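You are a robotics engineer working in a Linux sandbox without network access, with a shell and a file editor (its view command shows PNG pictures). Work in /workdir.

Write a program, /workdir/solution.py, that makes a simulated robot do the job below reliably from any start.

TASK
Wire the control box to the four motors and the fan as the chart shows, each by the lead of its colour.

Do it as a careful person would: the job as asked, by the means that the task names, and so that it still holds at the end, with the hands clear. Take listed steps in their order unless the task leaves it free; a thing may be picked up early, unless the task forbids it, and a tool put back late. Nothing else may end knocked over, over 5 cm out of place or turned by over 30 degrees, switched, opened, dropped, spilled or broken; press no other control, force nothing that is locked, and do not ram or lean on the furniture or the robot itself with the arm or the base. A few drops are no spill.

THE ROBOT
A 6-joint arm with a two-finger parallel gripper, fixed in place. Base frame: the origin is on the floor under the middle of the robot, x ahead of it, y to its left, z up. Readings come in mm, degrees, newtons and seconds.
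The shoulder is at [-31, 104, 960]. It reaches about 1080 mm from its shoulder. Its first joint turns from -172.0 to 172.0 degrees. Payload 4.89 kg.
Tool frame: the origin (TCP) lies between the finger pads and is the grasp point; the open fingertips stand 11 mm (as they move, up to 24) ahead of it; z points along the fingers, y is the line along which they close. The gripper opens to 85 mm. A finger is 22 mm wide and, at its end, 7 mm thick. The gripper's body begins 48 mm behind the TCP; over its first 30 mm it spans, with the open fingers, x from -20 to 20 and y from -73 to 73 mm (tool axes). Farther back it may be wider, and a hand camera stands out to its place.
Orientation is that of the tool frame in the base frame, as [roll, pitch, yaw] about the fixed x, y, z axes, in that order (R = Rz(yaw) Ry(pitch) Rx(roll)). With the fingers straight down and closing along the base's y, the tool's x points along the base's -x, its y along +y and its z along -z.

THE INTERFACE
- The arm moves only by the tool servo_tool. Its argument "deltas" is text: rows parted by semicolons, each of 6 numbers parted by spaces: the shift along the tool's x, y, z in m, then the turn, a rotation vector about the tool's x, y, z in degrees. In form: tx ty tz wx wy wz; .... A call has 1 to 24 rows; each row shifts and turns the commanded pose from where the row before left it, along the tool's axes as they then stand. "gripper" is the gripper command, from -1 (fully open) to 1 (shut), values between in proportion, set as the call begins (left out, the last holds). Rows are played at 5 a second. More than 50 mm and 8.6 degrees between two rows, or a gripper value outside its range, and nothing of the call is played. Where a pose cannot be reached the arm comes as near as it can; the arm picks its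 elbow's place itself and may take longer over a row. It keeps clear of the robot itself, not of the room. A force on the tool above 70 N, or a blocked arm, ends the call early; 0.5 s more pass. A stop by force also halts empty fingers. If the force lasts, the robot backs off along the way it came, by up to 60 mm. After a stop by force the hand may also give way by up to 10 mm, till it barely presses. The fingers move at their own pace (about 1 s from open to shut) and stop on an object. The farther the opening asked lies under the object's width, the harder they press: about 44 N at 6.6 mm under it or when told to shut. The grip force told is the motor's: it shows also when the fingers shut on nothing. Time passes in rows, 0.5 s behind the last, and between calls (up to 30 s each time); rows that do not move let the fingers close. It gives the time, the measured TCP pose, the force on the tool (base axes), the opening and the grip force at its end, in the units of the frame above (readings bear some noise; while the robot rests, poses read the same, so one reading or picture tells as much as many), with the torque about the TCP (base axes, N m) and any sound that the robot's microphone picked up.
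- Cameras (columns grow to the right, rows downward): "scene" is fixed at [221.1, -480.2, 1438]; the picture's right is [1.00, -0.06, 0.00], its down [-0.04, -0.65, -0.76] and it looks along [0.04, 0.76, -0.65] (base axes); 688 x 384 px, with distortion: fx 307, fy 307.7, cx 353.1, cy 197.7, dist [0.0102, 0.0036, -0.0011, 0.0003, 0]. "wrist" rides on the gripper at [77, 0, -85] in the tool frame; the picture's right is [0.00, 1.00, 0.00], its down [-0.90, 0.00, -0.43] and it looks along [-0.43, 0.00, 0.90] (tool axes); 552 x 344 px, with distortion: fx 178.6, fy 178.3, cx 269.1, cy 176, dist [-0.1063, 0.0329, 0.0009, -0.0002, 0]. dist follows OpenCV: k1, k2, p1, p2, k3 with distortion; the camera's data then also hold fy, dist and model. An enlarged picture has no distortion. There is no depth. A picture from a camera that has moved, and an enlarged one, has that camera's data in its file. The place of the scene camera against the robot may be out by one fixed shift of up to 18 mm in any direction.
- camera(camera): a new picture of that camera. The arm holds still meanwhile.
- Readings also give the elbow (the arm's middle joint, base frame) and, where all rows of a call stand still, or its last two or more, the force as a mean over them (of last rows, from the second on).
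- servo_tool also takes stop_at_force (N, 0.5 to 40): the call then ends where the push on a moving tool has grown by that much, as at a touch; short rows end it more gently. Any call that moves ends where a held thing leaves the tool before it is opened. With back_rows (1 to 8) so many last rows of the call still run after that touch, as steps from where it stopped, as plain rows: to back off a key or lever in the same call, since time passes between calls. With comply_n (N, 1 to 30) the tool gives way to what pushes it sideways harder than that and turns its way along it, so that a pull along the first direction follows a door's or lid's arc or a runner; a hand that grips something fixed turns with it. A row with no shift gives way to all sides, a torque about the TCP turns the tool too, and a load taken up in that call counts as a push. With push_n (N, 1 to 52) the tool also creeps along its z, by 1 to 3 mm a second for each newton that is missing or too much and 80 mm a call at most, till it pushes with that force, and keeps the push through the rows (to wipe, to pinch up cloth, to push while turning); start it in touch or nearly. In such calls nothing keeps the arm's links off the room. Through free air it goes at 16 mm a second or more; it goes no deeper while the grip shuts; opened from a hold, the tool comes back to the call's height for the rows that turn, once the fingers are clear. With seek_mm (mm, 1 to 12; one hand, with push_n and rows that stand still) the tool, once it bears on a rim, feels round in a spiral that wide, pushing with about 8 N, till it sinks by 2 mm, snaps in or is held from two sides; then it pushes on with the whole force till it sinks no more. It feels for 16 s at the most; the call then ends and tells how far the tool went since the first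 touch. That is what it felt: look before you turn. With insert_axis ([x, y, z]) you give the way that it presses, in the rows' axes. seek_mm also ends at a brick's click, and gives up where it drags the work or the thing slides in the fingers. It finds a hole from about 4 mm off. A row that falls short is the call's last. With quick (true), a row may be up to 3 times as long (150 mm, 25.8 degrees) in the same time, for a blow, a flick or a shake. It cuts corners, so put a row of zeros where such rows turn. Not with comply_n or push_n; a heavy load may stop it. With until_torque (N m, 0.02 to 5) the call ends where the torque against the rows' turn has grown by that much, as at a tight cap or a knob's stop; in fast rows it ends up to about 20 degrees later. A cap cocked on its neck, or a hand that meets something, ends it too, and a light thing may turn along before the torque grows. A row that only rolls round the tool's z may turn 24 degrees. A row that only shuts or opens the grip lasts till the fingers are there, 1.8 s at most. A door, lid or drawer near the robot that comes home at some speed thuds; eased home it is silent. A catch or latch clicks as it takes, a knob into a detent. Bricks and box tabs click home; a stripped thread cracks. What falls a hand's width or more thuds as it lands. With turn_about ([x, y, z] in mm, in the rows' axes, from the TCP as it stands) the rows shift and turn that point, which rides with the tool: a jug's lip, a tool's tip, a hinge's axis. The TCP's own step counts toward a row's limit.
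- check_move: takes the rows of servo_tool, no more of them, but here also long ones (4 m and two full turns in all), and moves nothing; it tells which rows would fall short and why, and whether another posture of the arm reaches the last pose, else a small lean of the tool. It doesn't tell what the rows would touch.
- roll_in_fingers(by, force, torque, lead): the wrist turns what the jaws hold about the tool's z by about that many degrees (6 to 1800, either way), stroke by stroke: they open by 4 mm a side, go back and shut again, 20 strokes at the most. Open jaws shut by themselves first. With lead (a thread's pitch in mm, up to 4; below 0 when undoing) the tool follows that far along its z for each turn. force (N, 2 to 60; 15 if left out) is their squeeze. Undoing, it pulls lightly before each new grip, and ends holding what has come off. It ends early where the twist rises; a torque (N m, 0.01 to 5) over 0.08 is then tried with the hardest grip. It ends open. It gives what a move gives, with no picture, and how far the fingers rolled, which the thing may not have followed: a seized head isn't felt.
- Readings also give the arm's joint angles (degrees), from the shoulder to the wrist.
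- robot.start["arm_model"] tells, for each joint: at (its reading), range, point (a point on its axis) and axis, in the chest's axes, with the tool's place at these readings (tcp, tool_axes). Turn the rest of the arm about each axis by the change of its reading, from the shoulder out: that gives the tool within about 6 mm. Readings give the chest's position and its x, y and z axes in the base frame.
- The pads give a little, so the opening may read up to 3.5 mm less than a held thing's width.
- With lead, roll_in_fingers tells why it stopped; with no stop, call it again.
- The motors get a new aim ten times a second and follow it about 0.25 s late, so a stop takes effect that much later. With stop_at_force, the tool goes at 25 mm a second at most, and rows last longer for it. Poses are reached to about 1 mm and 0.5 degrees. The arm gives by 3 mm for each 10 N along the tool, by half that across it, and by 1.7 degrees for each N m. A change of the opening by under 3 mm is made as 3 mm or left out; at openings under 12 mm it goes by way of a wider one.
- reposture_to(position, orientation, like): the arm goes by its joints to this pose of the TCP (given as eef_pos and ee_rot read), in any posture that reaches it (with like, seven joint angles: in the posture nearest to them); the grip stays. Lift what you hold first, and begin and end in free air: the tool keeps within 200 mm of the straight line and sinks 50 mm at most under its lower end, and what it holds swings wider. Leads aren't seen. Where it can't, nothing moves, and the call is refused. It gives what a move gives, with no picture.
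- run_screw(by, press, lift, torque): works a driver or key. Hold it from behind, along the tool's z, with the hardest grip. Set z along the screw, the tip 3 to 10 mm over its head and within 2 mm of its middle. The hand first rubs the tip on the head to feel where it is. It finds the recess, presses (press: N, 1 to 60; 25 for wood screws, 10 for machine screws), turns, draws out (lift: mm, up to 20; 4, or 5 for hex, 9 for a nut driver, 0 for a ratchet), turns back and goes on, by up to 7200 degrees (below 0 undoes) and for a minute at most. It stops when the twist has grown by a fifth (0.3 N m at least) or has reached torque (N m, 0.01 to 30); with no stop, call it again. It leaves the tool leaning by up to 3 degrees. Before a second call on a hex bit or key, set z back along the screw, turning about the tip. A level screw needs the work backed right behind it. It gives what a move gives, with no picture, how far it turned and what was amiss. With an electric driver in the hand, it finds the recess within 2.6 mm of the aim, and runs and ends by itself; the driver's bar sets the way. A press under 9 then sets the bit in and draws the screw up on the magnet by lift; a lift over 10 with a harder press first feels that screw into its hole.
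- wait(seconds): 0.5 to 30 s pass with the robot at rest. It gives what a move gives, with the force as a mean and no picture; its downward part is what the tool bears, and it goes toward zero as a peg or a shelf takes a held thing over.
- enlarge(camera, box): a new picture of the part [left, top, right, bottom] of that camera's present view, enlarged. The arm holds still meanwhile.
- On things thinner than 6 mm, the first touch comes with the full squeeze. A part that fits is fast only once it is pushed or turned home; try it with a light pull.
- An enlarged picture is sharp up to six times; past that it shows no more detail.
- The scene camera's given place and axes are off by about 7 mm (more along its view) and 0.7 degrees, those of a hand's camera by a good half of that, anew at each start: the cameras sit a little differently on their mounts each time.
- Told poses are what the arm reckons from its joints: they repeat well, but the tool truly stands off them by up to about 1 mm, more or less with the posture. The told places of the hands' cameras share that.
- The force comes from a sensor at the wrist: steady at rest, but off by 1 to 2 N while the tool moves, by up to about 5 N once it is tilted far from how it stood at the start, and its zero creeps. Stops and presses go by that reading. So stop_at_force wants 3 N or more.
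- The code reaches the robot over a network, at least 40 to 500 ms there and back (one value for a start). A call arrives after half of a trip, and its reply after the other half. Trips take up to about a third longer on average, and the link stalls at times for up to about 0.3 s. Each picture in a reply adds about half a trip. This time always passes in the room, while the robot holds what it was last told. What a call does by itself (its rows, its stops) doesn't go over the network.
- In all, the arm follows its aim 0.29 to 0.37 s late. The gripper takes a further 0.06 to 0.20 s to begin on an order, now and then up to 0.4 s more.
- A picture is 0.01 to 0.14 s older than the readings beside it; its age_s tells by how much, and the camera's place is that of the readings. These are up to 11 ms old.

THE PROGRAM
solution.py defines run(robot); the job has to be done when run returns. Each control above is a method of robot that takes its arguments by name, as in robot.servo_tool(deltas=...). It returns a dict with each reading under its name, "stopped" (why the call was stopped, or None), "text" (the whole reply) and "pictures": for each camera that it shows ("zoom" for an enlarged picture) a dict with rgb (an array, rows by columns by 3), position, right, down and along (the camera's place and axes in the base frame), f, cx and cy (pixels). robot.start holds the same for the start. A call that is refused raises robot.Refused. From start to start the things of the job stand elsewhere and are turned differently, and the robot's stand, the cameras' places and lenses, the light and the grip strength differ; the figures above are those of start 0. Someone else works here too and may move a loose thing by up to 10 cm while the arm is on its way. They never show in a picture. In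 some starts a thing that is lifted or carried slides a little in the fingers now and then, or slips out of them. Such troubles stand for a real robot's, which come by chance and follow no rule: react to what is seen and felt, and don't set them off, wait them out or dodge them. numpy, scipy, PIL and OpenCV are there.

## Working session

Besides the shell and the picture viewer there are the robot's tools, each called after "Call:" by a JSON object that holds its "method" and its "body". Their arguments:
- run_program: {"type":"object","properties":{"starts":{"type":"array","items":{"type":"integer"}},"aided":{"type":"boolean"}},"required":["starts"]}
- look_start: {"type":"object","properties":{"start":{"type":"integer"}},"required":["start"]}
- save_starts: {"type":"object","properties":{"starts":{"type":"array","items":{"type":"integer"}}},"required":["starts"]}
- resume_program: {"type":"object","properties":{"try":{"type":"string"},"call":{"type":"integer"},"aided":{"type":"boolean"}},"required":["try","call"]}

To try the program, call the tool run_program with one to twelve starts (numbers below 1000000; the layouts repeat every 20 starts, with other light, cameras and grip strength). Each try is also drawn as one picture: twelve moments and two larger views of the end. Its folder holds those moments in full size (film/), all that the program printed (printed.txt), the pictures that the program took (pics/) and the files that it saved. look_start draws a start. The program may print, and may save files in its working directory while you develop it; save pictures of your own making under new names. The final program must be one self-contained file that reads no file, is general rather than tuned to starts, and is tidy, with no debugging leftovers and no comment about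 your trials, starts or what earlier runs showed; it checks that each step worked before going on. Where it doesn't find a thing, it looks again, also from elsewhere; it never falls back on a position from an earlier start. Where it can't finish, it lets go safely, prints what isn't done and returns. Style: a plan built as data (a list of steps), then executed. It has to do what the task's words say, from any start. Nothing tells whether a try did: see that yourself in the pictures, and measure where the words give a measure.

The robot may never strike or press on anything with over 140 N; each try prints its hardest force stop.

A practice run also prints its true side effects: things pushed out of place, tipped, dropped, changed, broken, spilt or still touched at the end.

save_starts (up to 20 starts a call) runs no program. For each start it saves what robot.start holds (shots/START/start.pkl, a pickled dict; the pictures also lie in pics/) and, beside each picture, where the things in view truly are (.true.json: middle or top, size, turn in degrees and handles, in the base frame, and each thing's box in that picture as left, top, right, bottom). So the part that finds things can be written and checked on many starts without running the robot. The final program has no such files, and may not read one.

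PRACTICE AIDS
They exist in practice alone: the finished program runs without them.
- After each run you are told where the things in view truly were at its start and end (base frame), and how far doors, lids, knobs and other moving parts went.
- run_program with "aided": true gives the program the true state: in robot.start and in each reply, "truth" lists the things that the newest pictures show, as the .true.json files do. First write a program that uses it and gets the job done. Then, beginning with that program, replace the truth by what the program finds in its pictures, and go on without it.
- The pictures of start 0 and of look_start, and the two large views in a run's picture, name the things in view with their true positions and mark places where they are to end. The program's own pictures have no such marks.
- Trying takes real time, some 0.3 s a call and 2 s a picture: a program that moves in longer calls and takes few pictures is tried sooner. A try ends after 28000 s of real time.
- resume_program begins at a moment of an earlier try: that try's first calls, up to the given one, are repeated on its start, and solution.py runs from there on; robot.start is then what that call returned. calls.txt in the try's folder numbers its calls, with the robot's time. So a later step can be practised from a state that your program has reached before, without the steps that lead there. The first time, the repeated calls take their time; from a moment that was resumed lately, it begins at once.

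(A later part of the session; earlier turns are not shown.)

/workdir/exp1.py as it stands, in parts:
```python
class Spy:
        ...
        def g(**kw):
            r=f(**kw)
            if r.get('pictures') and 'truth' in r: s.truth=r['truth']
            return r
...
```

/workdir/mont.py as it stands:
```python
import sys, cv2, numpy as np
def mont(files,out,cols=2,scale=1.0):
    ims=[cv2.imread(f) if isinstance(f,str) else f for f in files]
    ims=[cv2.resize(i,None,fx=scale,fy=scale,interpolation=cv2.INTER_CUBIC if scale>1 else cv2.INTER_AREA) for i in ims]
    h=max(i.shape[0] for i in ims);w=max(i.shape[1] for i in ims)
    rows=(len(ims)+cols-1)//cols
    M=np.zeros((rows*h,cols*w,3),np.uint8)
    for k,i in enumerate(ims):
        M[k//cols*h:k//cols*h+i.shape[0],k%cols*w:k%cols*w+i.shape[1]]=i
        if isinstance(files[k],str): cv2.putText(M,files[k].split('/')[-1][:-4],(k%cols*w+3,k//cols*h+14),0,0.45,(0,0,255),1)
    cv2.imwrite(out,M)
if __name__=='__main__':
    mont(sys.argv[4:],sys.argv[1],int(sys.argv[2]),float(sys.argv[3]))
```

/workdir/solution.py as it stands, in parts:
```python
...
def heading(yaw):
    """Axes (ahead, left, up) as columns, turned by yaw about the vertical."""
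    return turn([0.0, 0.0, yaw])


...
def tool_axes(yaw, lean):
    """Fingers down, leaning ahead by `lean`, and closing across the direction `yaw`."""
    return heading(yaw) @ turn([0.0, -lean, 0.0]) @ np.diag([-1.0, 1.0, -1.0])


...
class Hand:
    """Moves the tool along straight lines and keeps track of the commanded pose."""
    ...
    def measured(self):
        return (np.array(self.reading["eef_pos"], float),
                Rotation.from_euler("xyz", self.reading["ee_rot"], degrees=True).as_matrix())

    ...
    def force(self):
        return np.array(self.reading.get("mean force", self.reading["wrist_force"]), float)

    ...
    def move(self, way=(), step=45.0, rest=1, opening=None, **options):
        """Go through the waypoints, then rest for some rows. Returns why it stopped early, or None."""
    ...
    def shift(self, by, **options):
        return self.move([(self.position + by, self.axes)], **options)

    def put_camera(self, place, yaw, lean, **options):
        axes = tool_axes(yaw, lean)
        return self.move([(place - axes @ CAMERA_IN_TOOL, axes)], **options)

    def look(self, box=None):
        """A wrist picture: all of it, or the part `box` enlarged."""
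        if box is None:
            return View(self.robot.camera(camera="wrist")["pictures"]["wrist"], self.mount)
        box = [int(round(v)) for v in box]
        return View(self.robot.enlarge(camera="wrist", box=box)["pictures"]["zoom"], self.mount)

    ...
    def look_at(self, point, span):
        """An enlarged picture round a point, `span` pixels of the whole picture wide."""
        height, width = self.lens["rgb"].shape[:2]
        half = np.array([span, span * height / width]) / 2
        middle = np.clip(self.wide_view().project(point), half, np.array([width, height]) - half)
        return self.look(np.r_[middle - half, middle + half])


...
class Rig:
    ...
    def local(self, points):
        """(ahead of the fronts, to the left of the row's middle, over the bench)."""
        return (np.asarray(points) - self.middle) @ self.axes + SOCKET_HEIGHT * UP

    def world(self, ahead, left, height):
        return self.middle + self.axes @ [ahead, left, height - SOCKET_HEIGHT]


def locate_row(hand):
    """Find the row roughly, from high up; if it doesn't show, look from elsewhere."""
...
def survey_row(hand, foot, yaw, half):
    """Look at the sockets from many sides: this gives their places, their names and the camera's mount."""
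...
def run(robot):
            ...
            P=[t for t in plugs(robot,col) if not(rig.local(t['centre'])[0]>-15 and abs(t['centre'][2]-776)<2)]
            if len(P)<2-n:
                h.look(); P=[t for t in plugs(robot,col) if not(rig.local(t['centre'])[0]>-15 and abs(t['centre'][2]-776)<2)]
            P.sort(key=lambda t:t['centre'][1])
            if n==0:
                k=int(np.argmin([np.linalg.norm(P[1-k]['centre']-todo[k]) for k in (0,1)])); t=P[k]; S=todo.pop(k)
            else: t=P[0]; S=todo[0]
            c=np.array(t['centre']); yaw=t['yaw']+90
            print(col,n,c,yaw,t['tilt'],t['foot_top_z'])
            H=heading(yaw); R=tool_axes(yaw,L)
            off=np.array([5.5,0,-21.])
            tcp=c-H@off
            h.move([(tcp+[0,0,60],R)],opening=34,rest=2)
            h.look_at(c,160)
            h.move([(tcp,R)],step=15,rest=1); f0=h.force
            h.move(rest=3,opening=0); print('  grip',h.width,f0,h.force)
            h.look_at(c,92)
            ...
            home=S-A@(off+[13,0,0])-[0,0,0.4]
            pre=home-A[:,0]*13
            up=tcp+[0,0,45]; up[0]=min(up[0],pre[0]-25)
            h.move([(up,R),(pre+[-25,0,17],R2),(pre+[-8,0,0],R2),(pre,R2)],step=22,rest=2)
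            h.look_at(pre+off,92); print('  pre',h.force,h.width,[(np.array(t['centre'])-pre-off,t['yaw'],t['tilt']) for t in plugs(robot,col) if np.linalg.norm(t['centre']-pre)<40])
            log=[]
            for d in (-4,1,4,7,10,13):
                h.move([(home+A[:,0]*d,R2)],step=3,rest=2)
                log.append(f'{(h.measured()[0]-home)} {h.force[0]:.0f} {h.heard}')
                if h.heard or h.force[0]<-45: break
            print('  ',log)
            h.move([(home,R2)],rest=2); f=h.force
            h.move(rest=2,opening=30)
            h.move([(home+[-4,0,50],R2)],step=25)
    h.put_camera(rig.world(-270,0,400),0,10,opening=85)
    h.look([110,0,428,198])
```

Call:
{"method": "run_program", "body": {"starts": [17,11], "aided": true}}

```text
start 17: the program ran to its end; ended at 295 s after 185 calls; force stops 3, the hardest at 117 N; side effects: none; picture: runs/010_start17/film.png
truly, at the start (base frame, mm): red lead middle [693.0, 147.0, 743.0]; red plug middle [766.0, 237.0, 748.0], turned -58.0 degrees; red plug middle [806.0, 172.0, 748.0], turned -58.0 degrees; green lead middle [591.0, -59.0, 743.0]; green plug middle [701.0, -25.0, 748.0], turned -92.0 degrees; green plug middle [699.0, -101.0, 748.0], turned -92.0 degrees; blue lead middle [659.0, -122.0, 744.0]; blue plug middle [770.0, -108.0, 748.0], turned -99.0 degrees; blue plug middle [758.0, -183.0, 748.0], turned -99.0 degrees; yellow lead middle [638.0, -330.0, 744.0]; yellow plug middle [722.0, -252.0, 748.0], turned -64.0 degrees; yellow plug middle [751.0, -313.0, 748.0], turned -63.0 degrees; black lead middle [690.0, -413.0, 743.0]; black plug middle [807.0, -411.0, 748.0], turned -104.0 degrees; black plug middle [781.0, -482.0, 748.0], turned -109.0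 degrees
truly, at the end (base frame, mm): red lead middle [752.0, 91.0, 758.0]; red plug middle [847.0, 210.0, 776.0], turned -90.0 degrees; red plug middle [847.0, -26.0, 776.0], turned -90.0 degrees; green lead middle [771.0, 30.0, 763.0]; green plug middle [847.0, 115.0, 776.0], turned -90.0 degrees; green plug middle [846.0, 17.0, 776.0], turned -88.0 degrees; blue lead middle [760.0, -126.0, 756.0]; blue plug middle [847.0, -70.0, 776.0], turned -90.0 degrees; blue plug middle [847.0, -250.0, 776.0], turned -90.0 degrees; yellow lead middle [742.0, -251.0, 755.0]; yellow plug middle [844.0, -160.0, 775.0], turned -85.0 degrees; yellow plug middle [847.0, -335.0, 776.0], turned -90.0 degrees; black lead middle [741.0, -378.0, 749.0]; black plug middle [845.0, -367.0, 748.0], turned -106.0 degrees; black plug middle [846.0, -420.0, 777.0], turned -90.0 degrees
.2 0.3 0.6]
  pre [ 0.1  0.2 -0.1] 17.8 [(array([-0. ,  1.1, -0. ]), -90.0, 90)]
   ['[-6.4  0.3 -0.2] -8 ', '[-2.1  0.4 -0. ] -12 ', '[-0.2  0.1 -0.1] -14 heard: snap']
green 1 [779.   6. 748.] -27.0 90 [740.0, 756.0]
  grip 17.8 [ 0.  -0.2  0.3] [0.6 0.3 0.6]
  pre [-0.9 -2.8 -0.4] 17.8 [(array([-0. ,  1.2, -1. ]), -90.0, 90)]
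   ['[-7.6  0.6 -0.1] -11 ', '[-4.2  0.3  0. ] -18 ', '[-4.   0.3  0.2] -26 ', '[-0.2  0.3 -0.2] -24 heard: snap']
red 0 [766. 237. 748.] 32.0 90 [740.0, 756.0]
  grip 17.8 [0.2 0.1 0.2] [0.2 0.2 0.2]
  pre [ 0.   0.3 -0.1] 17.8 [(array([-0.8,  1.3, -0.2]), -90.0, 90)]
   ['[-6.7  0.8 -0.9] -8 ', '[-3.1  0.5 -0.9] -14 ', '[ 0.6  0.3 -0.8] -14 heard: snap']
red 1 [806. 172. 748.] 32.0 90 [740.0, 756.0]
  grip 17.8 [0.2 0.7 0. ] [0.3 0.8 0.2]
  pre [0.1 0.1 0.1] 17.8 [(array([-0. ,  1.1,  0. ]), -90.0, 90)]
   ['[-6.8  0.4 -0.6] -10 ', '[-3.8  0.4 -0.3] -16 ', '[-3.5  0.4 -0.1] -25 ', '[ 0.6  0.4 -0.4] -22 heard: snap']
blue 0 [ 786. -100.  748.] -85.0 90 [740.0, 756.0]
  grip 17.8 [-0.4  0.   0.4] [-0.5 -0.   0.7]
  pre [ 0.2 -0.1  0.1] 17.8 [(array([ 1.1,  1.1, -0.1]), -90.0, 90)]
   ['[-7.3  0.5  0. ] -12 ', '[-4.2  0.5  0.3] -18 ', '[-0.1  0.2  0.2] -16 heard: snap']
blue 1 [ 747. -131.  748.] -68.0 90 [740.0, 756.0]
  grip 17.8 [-0.8  0.   0.6] [-0.7  0.2  1. ]
  pre [0.  0.2 0.2] 17.8 [(array([ 1.2,  1.2, -0.9]), -90.0, 90)]
   ['[-6.7  0.4  1. ] -10 ', '[-2.1  0.3  1. ] -17 ', '[-0.2  0.1  1.2] -16 heard: snap']
yellow 0 [ 751. -313.  748.] 27.0 90 [740.0, 756.0]
  grip 17.8 [0.2 0.3 0.8] [-0.1  0.4  0.8]
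  pre [-0.1  0.2  0.3] 17.8 [(array([-1.1,  1.3,  0.1]), -90.0, 90)]
   ['[-6.3  0.4  0.5] -9 ', '[-3.5  0.3  0.8] -16 ', '[ 0.5 -0.1  0.7] -18 heard: snap']
yellow 1 [ 724. -250.  748.] 34.0 90 [740.0, 756.0]
  grip 17.8 [0.5 0.3 0.8] [0.6 0.2 1. ]
  pre [0.2 0.1 0.2] 17.8 [(array([-1.8,  1.1, -0.1]), -90.0, 90)]
   ['[-5.3  0.7  0. ] -6 ', '[-2.4  0.   0.1] -15 ', '[1.8 0.3 0.2] -15 heard: snap']
black 0 [ 781. -482.  748.] -19.0 90 [740.0, 756.0]
  grip 17.8 [-0.1 -0.1  0.5] [0.  0.1 0.8]
  pre [-0.1  0.3 -0.1] 17.8 [(array([ 0.9,  1.4, -0. ]), -90.0, 90)]
   ['[-5.7  0.5  1.3] -9 ', '[-3.1  0.1  1.5] -17 ', '[0.8 0.3 1.4] -16 heard: snap']
black 1 [ 807. -410.  748.] -24.0 90 [740.0, 756.0]
  grip 17.8 [0.5 0.3 2.4] [-0.6 -0.   1.8]
  pre [0.  0.6 0.1] 0.0 []
   ['[-14.1 -54.5   6.1] 1 ', '[-13.9 -54.    5.9] 1 ', '[ -7.9 -30.7   4.2] 2 ', '[  3.6 -19.    0.5] -5 ', '[  3.8 -19.    0.6] -15 ', '[  4.  -19.    0.7] -23 ']

start 11: the program ran to its end; ended at 278 s after 182 calls; force stops 0; side effects: none; picture: runs/010_start11/film.png
truly, at the start (base frame, mm): red lead middle [510.0, 221.0, 744.0]; red plug middle [599.0, 294.0, 748.0], turned -68.0 degrees; red plug middle [627.0, 224.0, 748.0], turned -70.0 degrees; green lead middle [485.0, 121.0, 744.0]; green plug middle [599.0, 100.0, 748.0], turned -118.0 degrees; green plug middle [563.0, 36.0, 748.0], turned -120.0 degrees; blue lead middle [513.0, -122.0, 743.0]; blue plug middle [604.0, -54.0, 748.0], turned -77.0 degrees; blue plug middle [632.0, -127.0, 748.0], turned -74.0 degrees; yellow lead middle [451.0, -146.0, 744.0]; yellow plug middle [563.0, -119.0, 748.0], turned -95.0 degrees; yellow plug middle [558.0, -195.0, 748.0], turned -97.0 degrees; black lead middle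 [449.0, -275.0, 743.0]; black plug middle [560.0, -309.0, 748.0], turned -126.0 degrees; black plug middle [515.0, -370.0, 748.0], turned -126.0 degrees; wiring chart middle [954.0, 0.0, 873.0], turned -92.0 degrees
truly, at the end (base frame, mm): red lead middle [591.0, 223.0, 749.0]; red plug middle [688.0, 260.0, 764.0], turned -86.0 degrees; red plug middle [685.0, 269.0, 748.0], turned -50.0 degrees; green lead middle [591.0, 127.0, 758.0]; green plug middle [697.0, 165.0, 776.0], turned -90.0 degrees; green plug middle [697.0, 68.0, 776.0], turned -90.0 degrees; blue lead middle [594.0, -109.0, 756.0]; blue plug middle [697.0, -20.0, 776.0], turned -90.0 degrees; blue plug middle [697.0, -200.0, 776.0], turned -91.0 degrees; yellow lead middle [594.0, -195.0, 757.0]; yellow plug middle [697.0, -108.0, 776.0], turned -90.0 degrees; yellow plug middle [697.0, -285.0, 776.0], turned -91.0 degrees; black lead middle [622.0, -216.0, 766.0]; black plug middle [697.0, -64.0, 776.0], turned -90.0 degrees; black plug middle [697.0, -370.0, 776.0], turned -90.0 degrees
-0.1  0.1] [-0.8 -0.1  0.4]
  pre [-0.4  0.8  0.2] 18.0 [(array([ 0.1, -0.6,  0.3]), -90.0, 90)]
   ['[-6.  -0.7  0.3] -7 ', '[-1.7 -0.9  0.2] -10 ', '[ 0.2 -0.5  0.1] -13 heard: snap']
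green 1 [605. 100. 748.] -40.0 90 [740.0, 756.0]
  grip 18.0 [-0.1 -0.3  1. ] [-0.1 -0.2  1. ]
  pre [-0.8  1.   0.5] 18.0 [(array([0.2, 0.5, 0.4]), -90.0, 90)]
   ['[-7.3 -0.   0.4] -9 ', '[-3.5 -0.2  0.7] -16 ', '[ 0.4 -0.3  0.6] -13 heard: snap']
red 0 [599. 294. 748.] 31.0 90 [740.0, 756.0]
  grip 18.0 [-0.9  0.6  0.6] [-1.1  0.9  0.4]
  pre [-0.4  0.3  0.2] 18.0 [(array([-0.7,  0.6,  0.4]), -90.0, 90)]
   ['[-7.1 -0.2  0.8] -11 ', '[-4.1 -0.5  0.8] -19 ', '[-0.1 -0.5  0.7] -19 heard: snap']
red 1 [674. 261. 749.] 43.0 84 [739.0, 760.0]
  grip 31.3 [0.3 0.  6.6] [-1.3 -0.3  5.7]
  pre [-0.6  0.4  0. ] 31.3 []
   ['[-4.3  0.2 -0.1] -0 ', '[1.7 0.  0. ] -0 ', '[ 3.3  0.4 -0.3] -3 ', '[ 3.6  0.4 -0.2] -12 ', '[3.8 0.4 0. ] -21 ', '[4.2 0.2 0. ] -29 ']
blue 0 [604. -54. 748.] 13.0 90 [740.0, 756.0]
  grip 18.0 [-0.9  0.6  0.2] [-1.   0.6  0.3]
  pre [-1.4  0.   0.4] 18.0 [(array([ 0. ,  0.4, -0.6]), -90.0, 90)]
   ['[-6.7 -0.   1. ] -11 ', '[-3.1 -0.5  1.3] -16 ', '[ 0.9 -0.4  1.1] -15 heard: snap']
blue 1 [ 634. -128.  748.] 10.0 90 [740.0, 756.0]
  grip 18.0 [-0.9  0.1  0.3] [-0.8  0.2  0.3]
  pre [-0.8  0.4  0.2] 18.0 [(array([-0.2,  0.3,  0.5]), -90.0, 90)]
   ['[-6.3 -0.4  1. ] -12 ', '[-2.9 -0.6  1.2] -18 ', '[-2.7 -0.6  1.4] -24 ', '[ 1.4 -0.5  1.3] -22 heard: snap']
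yellow 0 [ 566. -118.  748.] -9.0 90 [740.0, 756.0]
  grip 18.0 [-0.7  0.3  0.5] [-0.6  0.2  0.6]
  pre [-1.   0.2  0.2] 18.0 [(array([-0.1,  0.4,  0.4]), -90.0, 90)]
   ['[-6.6  0.1  1. ] -11 ', '[-2.8 -0.5  1.1] -17 ', '[ 1.8 -0.4  1.3] -14 heard: snap']
yellow 1 [ 565. -203.  748.] -47.0 90 [740.0, 756.0]
  grip 18.0 [-0.6  0.8  1.8] [-0.7  0.8  1.8]
  pre [-0.7  0.4  0.7] 18.0 [(array([0. , 0.3, 0.3]), -90.0, 90)]
   ['[-6.5  0.1  1.4] -13 ', '[-3.3 -0.6  1.5] -19 ', '[ 1.4 -0.5  1.5] -18 heard: snap']
black 0 [ 515. -370.  748.] -36.0 90 [740.0, 756.0]
  grip 18.0 [-0.7  0.6  0.2] [-0.7  0.7  0.4]
  pre [-0.8  0.7  0.4] 18.0 [(array([0.5, 0.5, 0.7]), -90.0, 90)]
   ['[-6.4 -0.2  1.1] -13 ', '[-3.2 -0.3  1.5] -18 ', '[ 0.9 -0.3  1.4] -18 heard: snap']
black 1 [ 583. -290.  748.] 37.0 90 [740.0, 756.0]
  grip 18.0 [-0.4 -0.3 -0.2] [-0.4 -0.1 -0.1]
  pre [-0.9  0.4  0.2] 18.0 [(array([0.1, 0.4, 0.3]), -90.0, 90)]
   ['[-6.4  0.   1. ] -12 ', '[-3.6 -0.5  1.3] -19 ', '[ 1.1 -0.5  1. ] -19 heard: snap']
```

```bash
cd /workdir; python3 - <<'E'
import glob,cv2
from mont import mont
f=sorted(glob.glob('runs/010_start17/pics/*.png')); g=sorted(glob.glob('runs/010_start11/pics/*.png'))
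print(len(f),len(g))
L=lambda x:cv2.imread(x)[::-1,::-1]
mont([L(x) for x in [f[15+4],f[15+16],f[-9],f[-5],f[-4],f[-3],f[-2],f[-1],g[15+12],g[15+13],g[15+14],g[-1]]],'pics/a.png',3)
E
tail -16 runs/010_start17/calls.txt
```

```text
56 56
170 254.5 s enlarge
171 256.4 s servo_tool
172 256.5 s enlarge
173 262.1 s servo_tool
174 267.7 s servo_tool
175 273.6 s servo_tool
176 277.4 s servo_tool
177 280.9 s servo_tool
178 284.5 s servo_tool
179 286.1 s servo_tool
180 287.6 s servo_tool
181 289.0 s servo_tool
182 290.7 s servo_tool
183 292.2 s servo_tool
184 294.6 s servo_tool
185 294.8 s enlarge
```

View /workdir/pics/a.png

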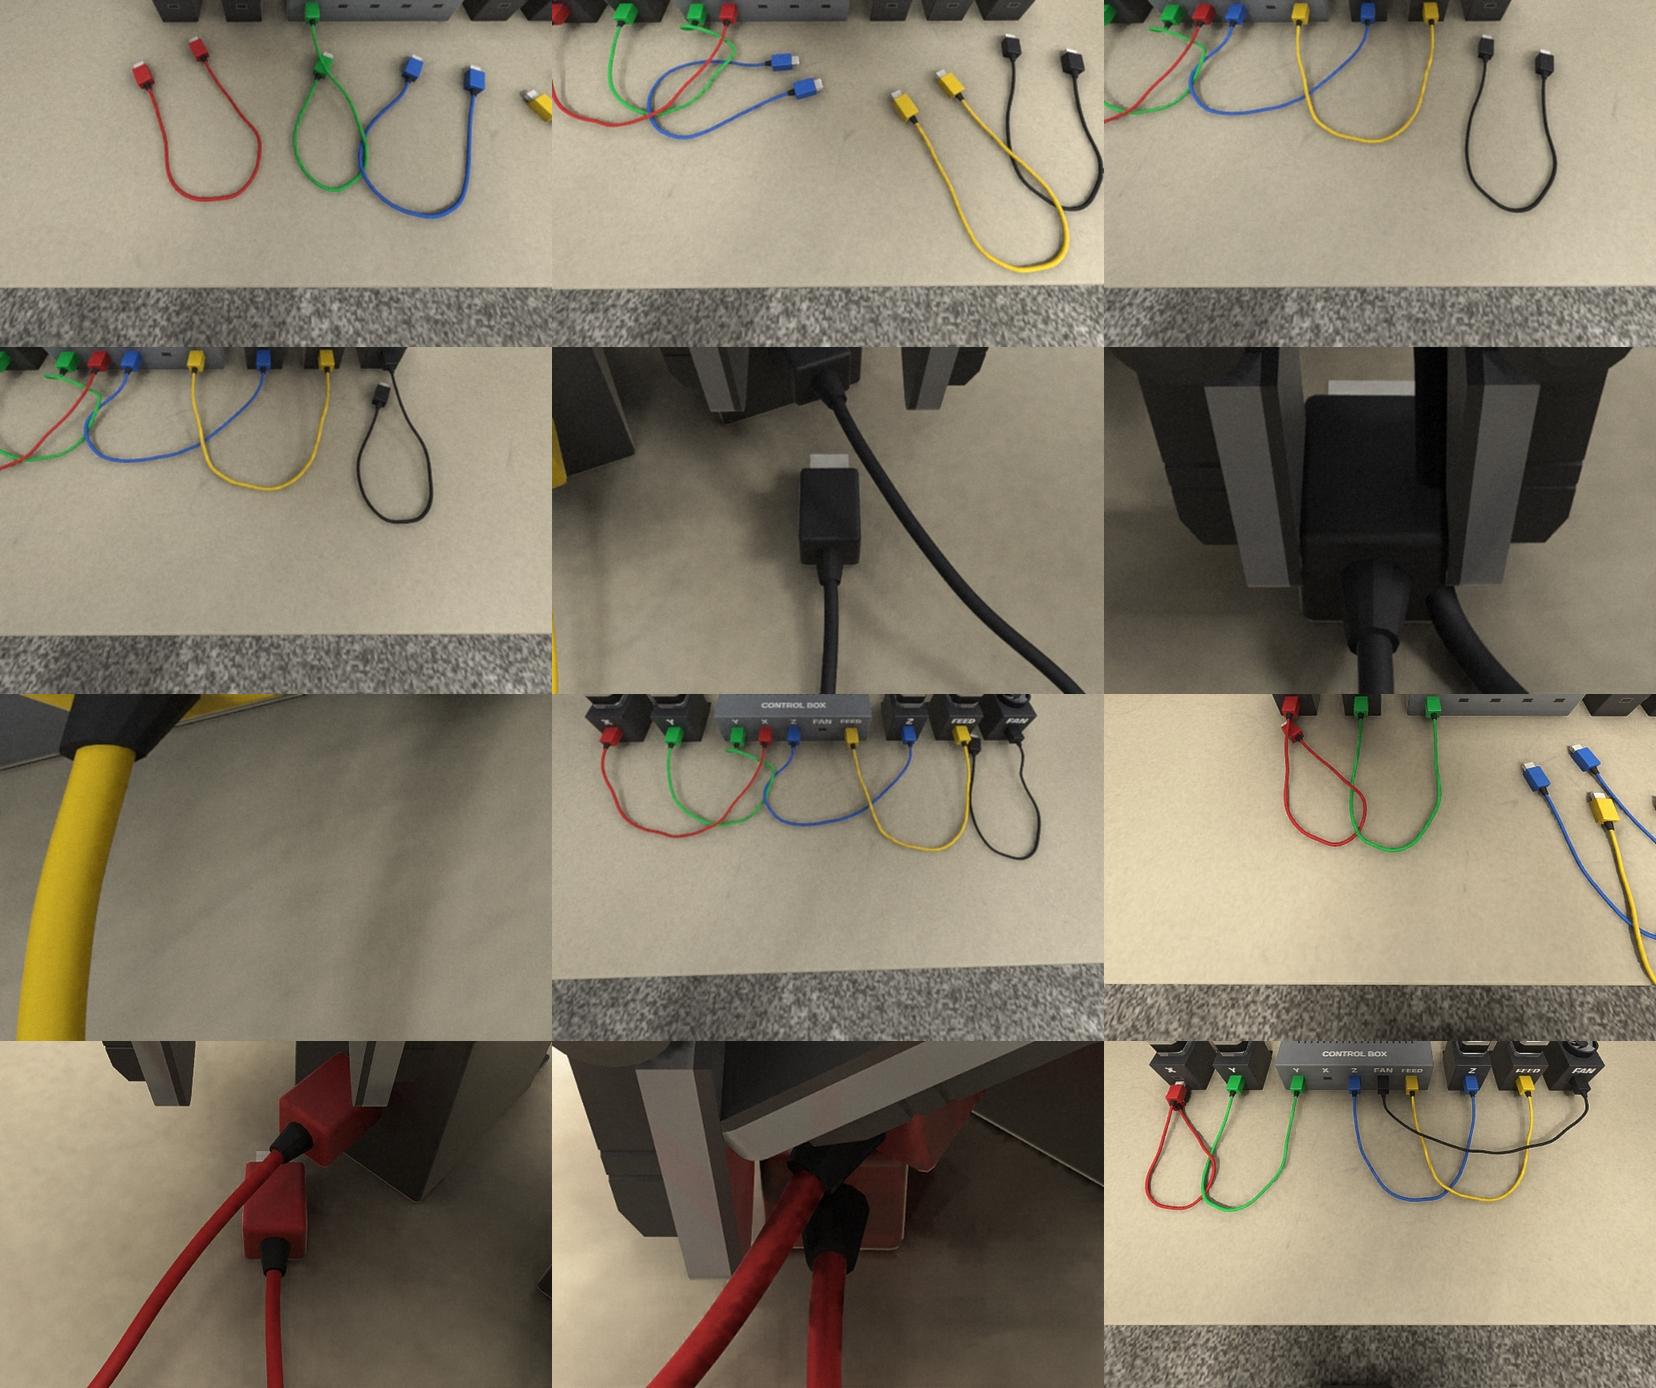

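```bash
cd /workdir; python3 - <<'E'
import glob,cv2
from mont import mont
f=sorted(glob.glob('runs/010_start17/pics/*.png')); g=sorted(glob.glob('runs/010_start11/pics/*.png'))
L=lambda x:cv2.imread(x)[::-1,::-1][:,140:412]
mont([L(s[15+4*k+j]) for s,ks in ((f,(2,5,8)),(g,(0,7,9))) for k in ks for j in (2,3)],'pics/a.png',6)
E
```

```text
(no output)
```

View /workdir/pics/a.png

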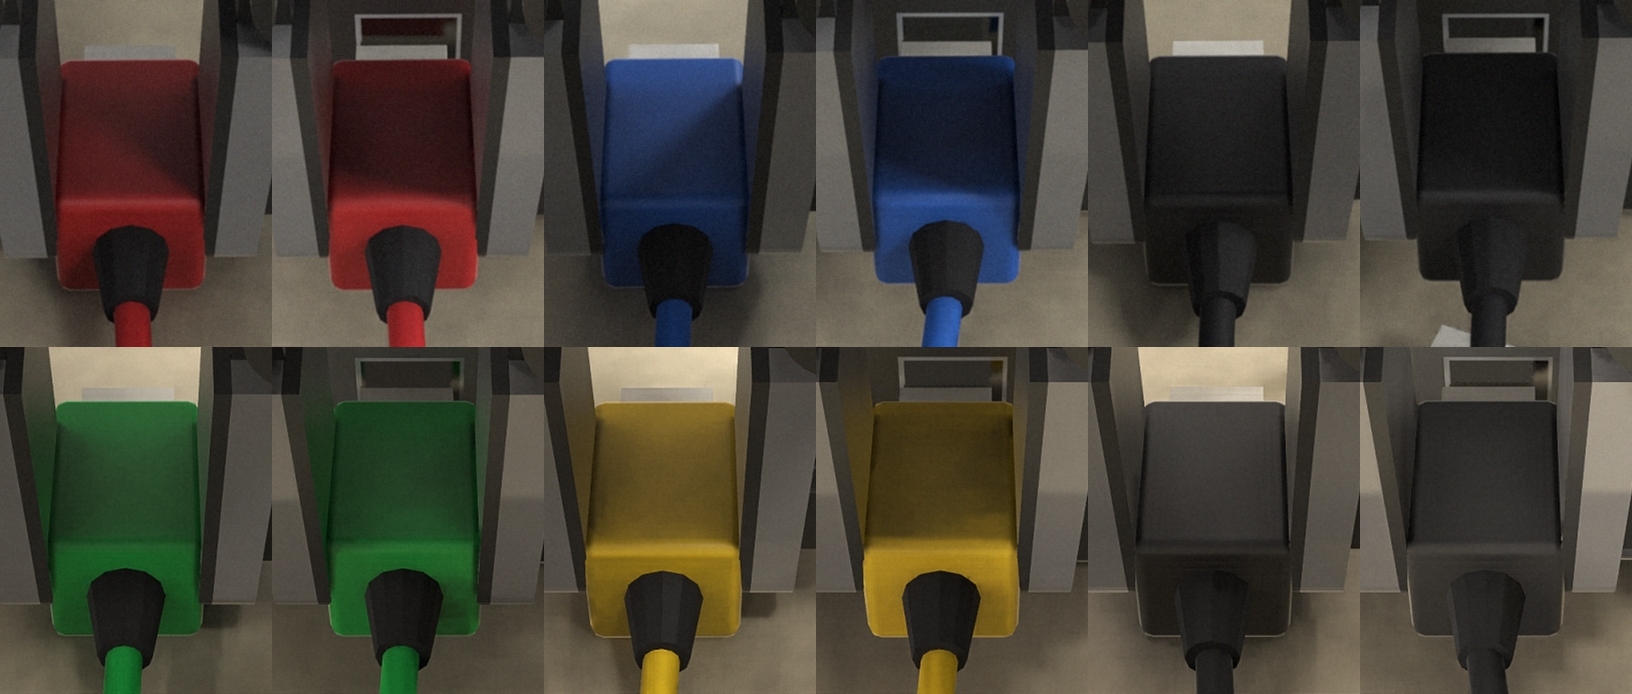

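```bash
cd /workdir; cat > spy.py <<'E'

class Spy:
    def __init__(s,robot): s._r=robot; s.start=robot.start; s.Refused=robot.Refused; s.truth=None; s.log=[]; s.n=0
    def __getattr__(s,k):
        f=getattr(s._r,k)
        def g(**kw):
            r=f(**kw); s.n+=1
            if r.get('pictures') and 'truth' in r: s.truth=r['truth']
            return r
        return g
def plugs(robot,col):
    T=robot.truth; T=T['things'] if isinstance(T,dict) else T
    return [t for t in T if t['name']==col+' plug']
E
cat > exp1.py <<'E'
def run(robot):
    import pickle
    np.set_printoptions(precision=1,suppress=True)
    robot=Spy(robot); h=Hand(robot)
    rig=survey_row(h,*next(locate_row(h)))
    L=10; data=[]
    log=open('log.txt','w')
    def pr(*a): print(*a,file=log,flush=True)
    pr(h.mount,rig.middle)
    h.put_camera(rig.world(-250,0,330),0,45,rest=2); chart=[h.look([159,70,379,207]).picture,h.look([131,40,407,212]).picture]
    for col,name in [('green','Y'),('red','X'),('blue','Z'),('yellow','FEED'),('black','FAN')]:
        todo=sorted([rig.sockets['box',name],rig.sockets['load',name]],key=lambda p:p[1])
        for n in range(2):
            rec=dict(col=col); data.append(rec)
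            ym=rig.local(np.mean([rig.sockets['box',name],rig.sockets['load',name]],0))[1]
            h.put_camera(rig.world(-270,ym,330),0,10,opening=85)
            rec['over']=h.look([110,0,428,198]).picture; rec['over_truth']=robot.truth
            P=[t for t in plugs(robot,col) if not(rig.local(t['centre'])[0]>-15 and abs(t['centre'][2]-776)<2)]
            if len(P)<2-n:
                h.look(); P=[t for t in plugs(robot,col) if not(rig.local(t['centre'])[0]>-15 and abs(t['centre'][2]-776)<2)]
            P.sort(key=lambda t:t['centre'][1])
            if n==0:
                k=int(np.argmax([P[1]['centre'][1]-todo[0][1],todo[1][1]-P[0]['centre'][1]])); t=P[k]; S=todo.pop(k)
            else: t=P[0]; S=todo[0]
            c=np.array(t['centre']); rec['views']=[]
            aim=c-heading(t['yaw']+90)[:,0]*0
            for dx,dy,lean in ((-110,105,15),(-110,-105,15),(15,0,-10)):
                h.put_camera(c+[dx,dy,205 if dx<0 else 225],0,lean,rest=2)
                rec['views'].append(h.look_at(aim,200).picture)
            t=min(plugs(robot,col),key=lambda t:np.linalg.norm(t['centre']-c)); c=np.array(t['centre']); yaw=t['yaw']+90
            rec['truth']=t
            pr(col,n,c,yaw,t['tilt'],t['foot_top_z'],'call',robot.n)
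            H=heading(yaw); R=tool_axes(yaw,L)
            off=np.array([5.5,0,-21.5])
            tcp=c-H@off
            h.move([(tcp+[0,0,70],R)],opening=32,rest=2)
            rec['hover']=h.look_at(c,160).picture
            st=h.move([(tcp,R)],step=15,rest=1,stop_at_force=8); f0=h.force
            h.move(rest=3,opening=0); pr('  grip',h.width,f0,h.force,st)
            rec['grip']=(h.look_at(c,92).picture,h.measured())
            if st or abs(h.width-18)>1:
                h.move(rest=2,opening=32); h.shift([0,0,70]); print('skip',col,n); break
            R2=tool_axes(rig.yaw,L); A=rig.axes
            home=S-A@(off+[13,0,0])-[0,0,0.4]
            pre=home-A[:,0]*13
            up=tcp+[0,0,55]; up[0]=min(up[0],pre[0]-20)
            st=h.move([(up,R),(pre+[-8,0,27],R2),(pre+[-2,0,0],R2)],step=22,rest=2,stop_at_force=8)
            if st: 
                pr('  STOP',st,h.force); print('stop',col,n); h.look(); h.move(rest=2,opening=32); h.shift([0,0,70]); break
            rec['pre']=(h.look_at(pre+off,92).picture,h.measured()); rec['pre_truth']=[t for t in plugs(robot,col) if np.linalg.norm(t['centre']-pre)<40]
            pr('  pre',h.force,h.width,[(np.array(t['centre'])-pre-off+[2,0,0],t['yaw'],t['tilt']) for t in rec['pre_truth']])
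            lg=[]
            for d in (-4,1,4,7,10,13):
                h.move([(home+A[:,0]*d,R2)],step=3,rest=2)
                lg.append(f'{(h.measured()[0]-home)} {h.force[0]:.0f} {h.heard}')
                if h.heard or h.force[0]<-45: break
            pr('  ',lg)
            h.move([(home,R2)],rest=2); f=h.force
            h.move(rest=2,opening=30)
            h.move([(home+[-4,0,50],R2)],step=25)
    h.put_camera(rig.world(-270,0,400),0,10,opening=85)
    h.look([110,0,428,198])
    seats=[]
    for y in (-250,-80,80,260):
        h.put_camera(rig.world(-110,y,210),0,10,rest=2); seats.append(h.look_at(rig.world(-13,y,36),200).picture)
    pickle.dump((h.mount,rig.middle,rig.yaw,rig.sockets,data,chart,seats),open('out.pkl','wb'))
E
cat src/*.py spy.py exp1.py > solution.py
```

```text
(no output)
```

Call:
{"method": "run_program", "body": {"starts": [3,8,10,14,18], "aided": true}}

```text
start 3: the program ran to its end; ended at 399 s after 248 calls; force stops 0; side effects: none; picture: runs/011_start3/film.png
truly, at the start (base frame, mm): red lead middle [562.0, 280.0, 744.0]; red plug middle [678.0, 291.0, 748.0], turned -104.0 degrees; red plug middle [660.0, 217.0, 748.0], turned -104.0 degrees; green lead middle [649.0, 228.0, 743.0]; green plug middle [761.0, 259.0, 748.0], turned -94.0 degrees; green plug middle [756.0, 183.0, 748.0], turned -94.0 degrees; blue lead middle [610.0, 88.0, 743.0]; blue plug middle [726.0, 94.0, 748.0], turned -106.0 degrees; blue plug middle [705.0, 21.0, 748.0], turned -106.0 degrees; yellow lead middle [614.0, -105.0, 743.0]; yellow plug middle [717.0, -51.0, 748.0], turned -81.0 degrees; yellow plug middle [729.0, -126.0, 748.0], turned -81.0 degrees; black lead middle [632.0, -282.0, 743.0]; black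 plug middle [723.0, -209.0, 748.0], turned -70.0 degrees; black plug middle [748.0, -281.0, 748.0], turned -70.0 degrees
truly, at the end (base frame, mm): red lead middle [701.0, 242.0, 761.0]; red plug middle [797.0, 360.0, 776.0], turned -90.0 degrees; red plug middle [797.0, 124.0, 776.0], turned -90.0 degrees; green lead middle [690.0, 216.0, 756.0]; green plug middle [797.0, 265.0, 776.0], turned -90.0 degrees; green plug middle [797.0, 168.0, 776.0], turned -90.0 degrees; blue lead middle [694.0, -9.0, 756.0]; blue plug middle [797.0, 80.0, 776.0], turned -90.0 degrees; blue plug middle [797.0, -100.0, 776.0], turned -90.0 degrees; yellow lead middle [707.0, -111.0, 761.0]; yellow plug middle [797.0, -8.0, 776.0], turned -90.0 degrees; yellow plug middle [797.0, -185.0, 776.0], turned -90.0 degrees; black lead middle [722.0, -117.0, 764.0]; black plug middle [797.0, 36.0, 776.0], turned -89.0 degrees; black plug middle [797.0, -270.0, 776.0], turned -90.0 degrees; wiring chart middle [1048.0, 114.0, 873.0], turned -96.0 degrees

start 8: the program ran to its end; ended at 462 s after 244 calls; force stops 0; side effects: none; picture: runs/011_start8/film.png
truly, at the start (base frame, mm): red lead middle [659.0, 388.0, 743.0]; red plug middle [773.0, 411.0, 748.0], turned -98.0 degrees; red plug middle [762.0, 336.0, 748.0], turned -98.0 degrees; green lead middle [612.0, 278.0, 743.0]; green plug middle [727.0, 289.0, 748.0], turned -103.0 degrees; green plug middle [710.0, 215.0, 748.0], turned -103.0 degrees; blue lead middle [701.0, 90.0, 743.0]; blue plug middle [799.0, 153.0, 748.0], turned -77.0 degrees; blue plug middle [817.0, 79.0, 748.0], turned -77.0 degrees; yellow lead middle [679.0, -136.0, 743.0]; yellow plug middle [770.0, -64.0, 748.0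], turned -70.0 degrees; yellow plug middle [795.0, -136.0, 748.0], turned -70.0 degrees; black lead middle [621.0, -226.0, 744.0]; black plug middle [729.0, -179.0, 748.0], turned -84.0 degrees; black plug middle [732.0, -259.0, 748.0], turned -89.0 degrees
truly, at the end (base frame, mm): red lead middle [720.0, 257.0, 750.0]; red plug middle [776.0, 407.0, 748.0], turned -40.0 degrees; red plug middle [843.0, 175.0, 776.0], turned -91.0 degrees; green lead middle [817.0, 206.0, 778.0]; green plug middle [847.0, 315.0, 776.0], turned -88.0 degrees; green plug middle [847.0, 218.0, 776.0], turned -90.0 degrees; blue lead middle [736.0, 17.0, 750.0]; blue plug middle [823.0, 133.0, 748.0], turned -55.0 degrees; blue plug middle [847.0, -50.0, 776.0], turned -90.0 degrees; yellow lead middle [744.0, -48.0, 757.0]; yellow plug middle [847.0, 42.0, 776.0], turned -90.0 degrees; yellow plug middle [847.0, -135.0, 776.0], turned -90.0 degrees; black lead middle [772.0, -66.0, 765.0]; black plug middle [847.0, 86.0, 776.0], turned -89.0 degrees; black plug middle [847.0, -220.0, 776.0], turned -90.0 degrees; wiring chart middle [1097.0, 1.0, 873.0], turned -98.0 degrees
stop red 1
stop blue 1

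start 10: the program ran to its end; ended at 400 s after 247 calls; force stops 0; side effects: none; picture: runs/011_start10/film.png
truly, at the start (base frame, mm): red lead middle [474.0, 166.0, 743.0]; red plug middle [586.0, 190.0, 748.0], turned -98.0 degrees; red plug middle [580.0, 114.0, 748.0], turned -98.0 degrees; green lead middle [541.0, 90.0, 743.0]; green plug middle [649.0, 124.0, 748.0], turned -95.0 degrees; green plug middle [651.0, 47.0, 748.0], turned -92.0 degrees; blue lead middle [574.0, -100.0, 743.0]; blue plug middle [681.0, -41.0, 748.0], turned -79.0 degrees; blue plug middle [682.0, -117.0, 748.0], turned -76.0 degrees; yellow lead middle [570.0, -186.0, 745.0]; yellow plug middle [673.0, -175.0, 748.0], turned -111.0 degrees; yellow plug middle [679.0, -250.0, 748.0], turned -108.0 degrees; black lead middle [495.0, -313.0, 743.0]; black plug middle [605.0, -276.0, 748.0], turned -90.0 degrees; black plug middle [604.0, -352.0, 748.0], turned -90.0 degrees
truly, at the end (base frame, mm): red lead middle [650.0, 143.0, 761.0]; red plug middle [747.0, 260.0, 776.0], turned -90.0 degrees; red plug middle [746.0, 25.0, 776.0], turned -92.0 degrees; green lead middle [640.0, 118.0, 756.0]; green plug middle [747.0, 165.0, 776.0], turned -90.0 degrees; green plug middle [747.0, 68.0, 776.0], turned -90.0 degrees; blue lead middle [669.0, -112.0, 773.0]; blue plug middle [747.0, -20.0, 776.0], turned -90.0 degrees; blue plug middle [747.0, -200.0, 776.0], turned -90.0 degrees; yellow lead middle [644.0, -199.0, 755.0]; yellow plug middle [747.0, -108.0, 776.0], turned -90.0 degrees; yellow plug middle [747.0, -285.0, 776.0], turned -90.0 degrees; black lead middle [671.0, -213.0, 772.0]; black plug middle [747.0, -65.0, 776.0], turned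 -89.0 degrees; black plug middle [747.0, -370.0, 776.0], turned -90.0 degrees; printed pot middle [1060.0, 490.0, 775.0], turned -90.0 degrees

start 14: the program ran to its end; ended at 420 s after 228 calls; force stops 0; side effects: none; picture: runs/011_start14/film.png
truly, at the start (base frame, mm): red lead middle [596.0, 214.0, 743.0]; red plug middle [705.0, 254.0, 748.0], turned -90.0 degrees; red plug middle [707.0, 178.0, 748.0], turned -89.0 degrees; green lead middle [694.0, 193.0, 743.0]; green plug middle [810.0, 195.0, 748.0], turned -108.0 degrees; green plug middle [786.0, 123.0, 748.0], turned -108.0 degrees; blue lead middle [673.0, -68.0, 745.0]; blue plug middle [752.0, 16.0, 748.0], turned -62.0 degrees; blue plug middle [788.0, -50.0, 748.0], turned -63.0 degrees; yellow lead middle [601.0, -166.0, 744.0]; yellow plug middle [708.0, -162.0, 749.0], turned -120.0 degrees; yellow plug middle [700.0, -232.0, 748.0], turned -102.0 degrees; black lead middle [588.0, -328.0, 742.0]; black plug middle [694.0, -281.0, 748.0], turned -85.0 degrees; black plug middle [700.0, -357.0, 748.0], turned -85.0 degrees
truly, at the end (base frame, mm): red lead middle [714.0, 183.0, 745.0]; red plug middle [714.0, 287.0, 748.0], turned -34.0 degrees; red plug middle [829.0, 261.0, 748.0], turned -45.0 degrees; green lead middle [734.0, 116.0, 750.0]; green plug middle [837.0, 164.0, 748.0], turned -92.0 degrees; green plug middle [847.0, 68.0, 776.0], turned -90.0 degrees; blue lead middle [706.0, -68.0, 744.0]; blue plug middle [752.0, 18.0, 748.0], turned -59.0 degrees; blue plug middle [835.0, -26.0, 748.0], turned -62.0 degrees; yellow lead middle [630.0, -151.0, 744.0]; yellow plug middle [724.0, -206.0, 748.0], turned -143.0 degrees; yellow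 plug middle [702.0, -232.0, 748.0], turned -119.0 degrees; black lead middle [775.0, -217.0, 757.0]; black plug middle [847.0, -64.0, 776.0], turned -89.0 degrees; black plug middle [847.0, -370.0, 776.0], turned -90.0 degrees; wiring chart middle [1107.0, -84.0, 873.0], turned -98.0 degrees
skip yellow 0

start 18: the program ran to its end; ended at 346 s after 217 calls; force stops 0; side effects: none; picture: runs/011_start18/film.png
truly, at the start (base frame, mm): red lead middle [498.0, 271.0, 743.0]; red plug middle [604.0, 318.0, 748.0], turned -85.0 degrees; red plug middle [610.0, 242.0, 748.0], turned -85.0 degrees; green lead middle [598.0, 71.0, 743.0]; green plug middle [705.0, 116.0, 748.0], turned -86.0 degrees; green plug middle [710.0, 40.0, 748.0], turned -86.0 degrees; blue lead middle [562.0, -133.0, 743.0]; blue plug middle [650.0, -61.0, 748.0], turned -68.0 degrees; blue plug middle [679.0, -131.0, 748.0], turned -72.0 degrees; yellow lead middle [534.0, -224.0, 744.0]; yellow plug middle [639.0, -165.0, 748.0], turned -77.0 degrees; yellow plug middle [645.0, -252.0, 748.0], turned -83.0 degrees; black lead middle [596.0, -251.0, 744.0]; black plug middle [712.0, -260.0, 748.0], turned -111.0 degrees; black plug middle [680.0, -329.0, 748.0], turned -115.0 degrees
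truly, at the end (base frame, mm): red lead middle [651.0, 142.0, 761.0]; red plug middle [747.0, 260.0, 776.0], turned -90.0 degrees; red plug middle [747.0, 24.0, 776.0], turned -91.0 degrees; green lead middle [639.0, 117.0, 756.0]; green plug middle [746.0, 165.0, 776.0], turned -89.0 degrees; green plug middle [747.0, 68.0, 776.0], turned -90.0 degrees; blue lead middle [644.0, -111.0, 756.0]; blue plug middle [746.0, -21.0, 776.0], turned -87.0 degrees; blue plug middle [747.0, -200.0, 776.0], turned -90.0 degrees; yellow lead middle [644.0, -194.0, 756.0]; yellow plug middle [747.0, -108.0, 776.0], turned -90.0 degrees; yellow plug middle [746.0, -286.0, 777.0], turned -88.0 degrees; black lead middle [598.0, -247.0, 744.0]; black plug middle [713.0, -260.0, 748.0], turned -116.0 degrees; black plug middle [680.0, -329.0, 748.0], turned -115.0 degrees; wiring chart middle [1019.0, 74.0, 873.0], turned -86.0 degrees
skip black 0
```

```bash
cd /workdir; cut -c1-210 runs/011_start14/log.txt; grep -B2 STOP runs/011_start8/log.txt | cut -c1-250; tail -2 runs/011_start18/log.txt| cut -c1-250; grep -h "  pre" runs/011_start{3,8,10,18}/log.txt | sed 's/.*array//' | tr '\n' ' '; python3 - <<'E'
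import glob,cv2,pickle
from mont import mont
ims=[]
for s,ks in ((8,(2,3,5)),(14,(1,2,3)),(18,(8,))):
    D=pickle.load(open(f'runs/011_start{s}/out.pkl','rb'))[4]
    for k in ks: ims.append(D[k]['over']['rgb'][::-1,::-1,::-1])
ims.append(D[8]['hover']['rgb'][::-1,::-1,::-1]); ims.append(D[8]['grip'][0]['rgb'][::-1,::-1,::-1])
mont(ims,'pics/a.png',3)
E
```

```text
[-3.1 -4.2  0.3 -0.4  0.1  0.2] [859.6 -55.6 776.7]
green 0 [786. 123. 748.] -18.0 90 [740.0, 756.0] call 37
  grip 17.9 [-0.2  0.1 -0.2] [-0.1  0.  -0.1] None
  pre [-0.3  0.6 -0.1] 17.9 [(array([ 0.3, -0.6, -0.1]), -90.0, 90)]
   ['[-6.7 -0.2  0.3] -12 ', '[-3.8  0.4  0.5] -18 ', '[0.6 0.4 0.5] -17 heard: snap']
green 1 [813. 195. 748.] -6.0 90 [740.0, 756.0] call 58
  grip 17.9 [-0.2  0.3 -0.2] [-0.1  0.1 -0.1] None
  pre [-0.5  0.3 -0.1] 17.9 [(array([-0.4, -0.6, -0.3]), -90.0, 90)]
   ['[-7.9 -1.2 -0.1] -15 ', '[-7.6 -1.1  0.2] -32 ', '[-7.4 -1.   0.4] -40 ', '[-5.9 -1.  -0.6] -46 ']
red 0 [718. 160. 748.] -4.0 90 [740.0, 756.0] call 80
  grip 17.9 [-1.4  0.6 -0.5] [-1.3  0.4  0. ] None
  pre [-0.7  0.4 -0.2] 17.9 [(array([ 0.2, -1.5, -0. ]), -90.0, 90)]
   ['[-8.4 -1.5 -0.3] -18 ', '[-8.2 -1.4 -0. ] -34 ', '[-7.8 -1.1 -0.2] -43 ', '[-6.  -1.2 -1.2] -47 ']
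red 1 [830.  27. 748.] -10.0 90 [740.0, 756.0] call 102
  grip 17.9 [-0.6 -0.5 -0.1] [-0.7 -0.5 -0.1] None
  pre [-0.3  0.5 -0.2] 17.9 [(array([-0.6, -1.3,  0.1]), -90.0, 90)]
   ['[-6.  -1.4 -0.7] -10 ', '[-5.8 -1.3 -0.4] -26 ', '[-5.6 -1.1 -0.3] -37 ', '[-5.  -1.1 -0.1] -44 ', '[-3.6 -0.9 -1.1] -47 ']
blue 0 [788. -50. 748.] 27.0 90 [740.0, 756.0] call 125
  grip 17.9 [-0.8  0.7  0.7] [-0.7  0.6  0.9] None
  pre [-0.  -0.2 -1. ] 17.9 [(array([ 1.3, -1.5, -0.2]), -90.0, 90)]
   ['[-7.7 -2.  -0.5] -18 ', '[-7.4 -2.2 -0.2] -34 ', '[-7.2 -2.1 -0.1] -44 ', '[-5.8 -2.  -1.3] -47 ']
blue 1 [ 837. -197.  748.] -13.0 90 [740.0, 756.0] call 147
  grip 17.9 [-0.4 -0.2 -0.8] [-0.3 -0.3 -0.5] None
  pre [ 0.2  0.1 -0.1] 17.9 [(array([-0.7, -7.4, -0.1]), -90.0, 90)]
   ['[-9.8 -6.7 -2.4] -13 ', '[-9.6 -6.7 -2.1] -31 ', '[-9.3 -6.7 -2.1] -40 ', '[-8.4 -6.9 -2.5] -46 ']
yellow 0 [ 726. -203.  748.] -51.0 89 [740.0, 757.0] call 169
  grip 17.9 [-0.1  0.  -1. ] [-0.2 -0.1 -0.9] stopped in row 5: the force on the tool changed by as much as was asked; the commanded pose now lies on the row's line, as far along as the tool got
black 0 [ 694. -281.  748.] 5.0 90 [740.0, 756.0] call 184
  grip 17.9 [ 0.1 -0.3  0. ] [-0.1 -0.3 -0.1] None
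  pre [-0.4 -0.3  0. ] 17.9 [(array([-0.5, -0.5, -0.2]), -90.0, 90)]
   ['[-6.5  0.   0.3] -11 ', '[-3.6  0.5  0.6] -16 ', '[1.  0.5 0.2] -16 heard: snap']
black 1 [ 705. -339.  748.] -80.0 90 [740.0, 756.0] call 205
  grip 17.9 [-0.3 -0.4 -0.1] [-0.4 -0.3 -0.3] None
  pre [-0.3 -0.1 -0.9] 17.9 [(array([ 0.1, -0.4, -0.1]), -90.0, 90)]
   ['[-7.2  0.2  1.1] -13 ', '[-3.5  0.4  1.2] -17 ', '[0.7 0.7 1.2] -15 heard: snap']
red 1 [844. 174. 777.] 0.0 86 [768.0, 787.0] call 103
  grip 18.3 [-0.6  3.1  2. ] [ 0.2 14.6  2.7] None
  STOP stopped in row 1: the force on the tool changed by as much as was asked; the commanded pose now lies on the row's line, as far along as the tool got [-0.1  1.7  1.1]
--
blue 1 [800. 152. 748.] 34.0 90 [740.0, 756.0] call 141
  grip 18.0 [-0.5  0.6  2.4] [-1.1  1.5  3.1] None
  STOP stopped in row 3: the force on the tool changed by as much as was asked; the commanded pose now lies on the row's line, as far along as the tool got [-0.5  0.8  0. ]
black 0 [ 713. -261.  748.] -25.0 90 [740.0, 756.0] call 200
  grip 0.0 [-1.   1.1  3.5] [-0.2 -0.   1.6] stopped in row 5: the force on the tool changed by as much as was asked; the commanded pose now lies on the row's line, as far along as the tool got
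([-0.3, -1.3,  0.2]), -90.0, 90)] ([ 0.6, -1.3,  0.2]), -90.0, 90)] ([-1.4, -1.3,  0.2]), -90.0, 90)] ([ 2. , -1.5,  0.8]), -90.0, 90)] ([-0.5, -1.2,  0.2]), -90.0, 90)] ([ 1.6, -1.3,  0.3]), -90.0, 90)] ([-0. , -1.2, -0.4]), -90.0, 90)] ([ 1.4, -1.1, -0.6]), -90.0, 90)] ([ 0.5, -1.2, -0.6]), -90.0, 90)] ([-0.1, -2. ,  0.6]), -90.0, 90)] ([ 0.4, -0.9, -0.4]), -90.0, 90)] ([ 0.4, -0.9, -0.3]), -90.0, 90)] ([ 0.4, -0.9,  0.7]), -90.0, 90)] ([-0.5, -0.9, -0.3]), -90.0, 90)] ([-1.6,  0.1, -0.1]), -90.0, 90)] ([ 0.3, -0.9, -0.2]), -90.0, 90)] ([ 0.4,  0.1, -0.2]), -90.0, 90)] ([-0.5,  0.2, -0.2]), -90.0, 90)] ([-0.5,  0.4,  0.5]), -90.0, 90)] ([ 0.4,  0.4, -0.4]), -90.0, 90)] ([ 0.3, -0.6, -0.3]), -90.0, 90)] ([0.6, 0.5, 0.4]), -90.0, 90)] ([ 0.1,  0.5, -0.3]), -90.0, 90)] ([ 0.4,  0.4, -0.3]), -90.0, 90)] ([ 0.4, -0.5, -0.3]), -90.0, 90)] ([ 0.4, -0.5, -0.5]), -90.0, 90)] ([-0.6, -0.5,  0.7]), -90.0, 90)] ([ 2.4, -0.6, -0.5]), -90.0, 90)] ([ 0.5, -0.5, -0.6]), -90.0, 90)] ([-0.7, -1.4, -0.6]), -90.0, 90)] ([ 0.3, -1.4, -0.5]), -90.0, 90)] ([ 1.5, -1.5,  1.4]), -90.0, 90)] ([ 0.4, -0.1,  0.4]), -90.0, 90)] ([ 0.3, -0.3, -0.6]), -90.0, 90)] ([ 5.2, -1.1,  0.5]), -90.0, 90)] ([-0.8, -1. , -0.4]), -90.0, 90)] 
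```

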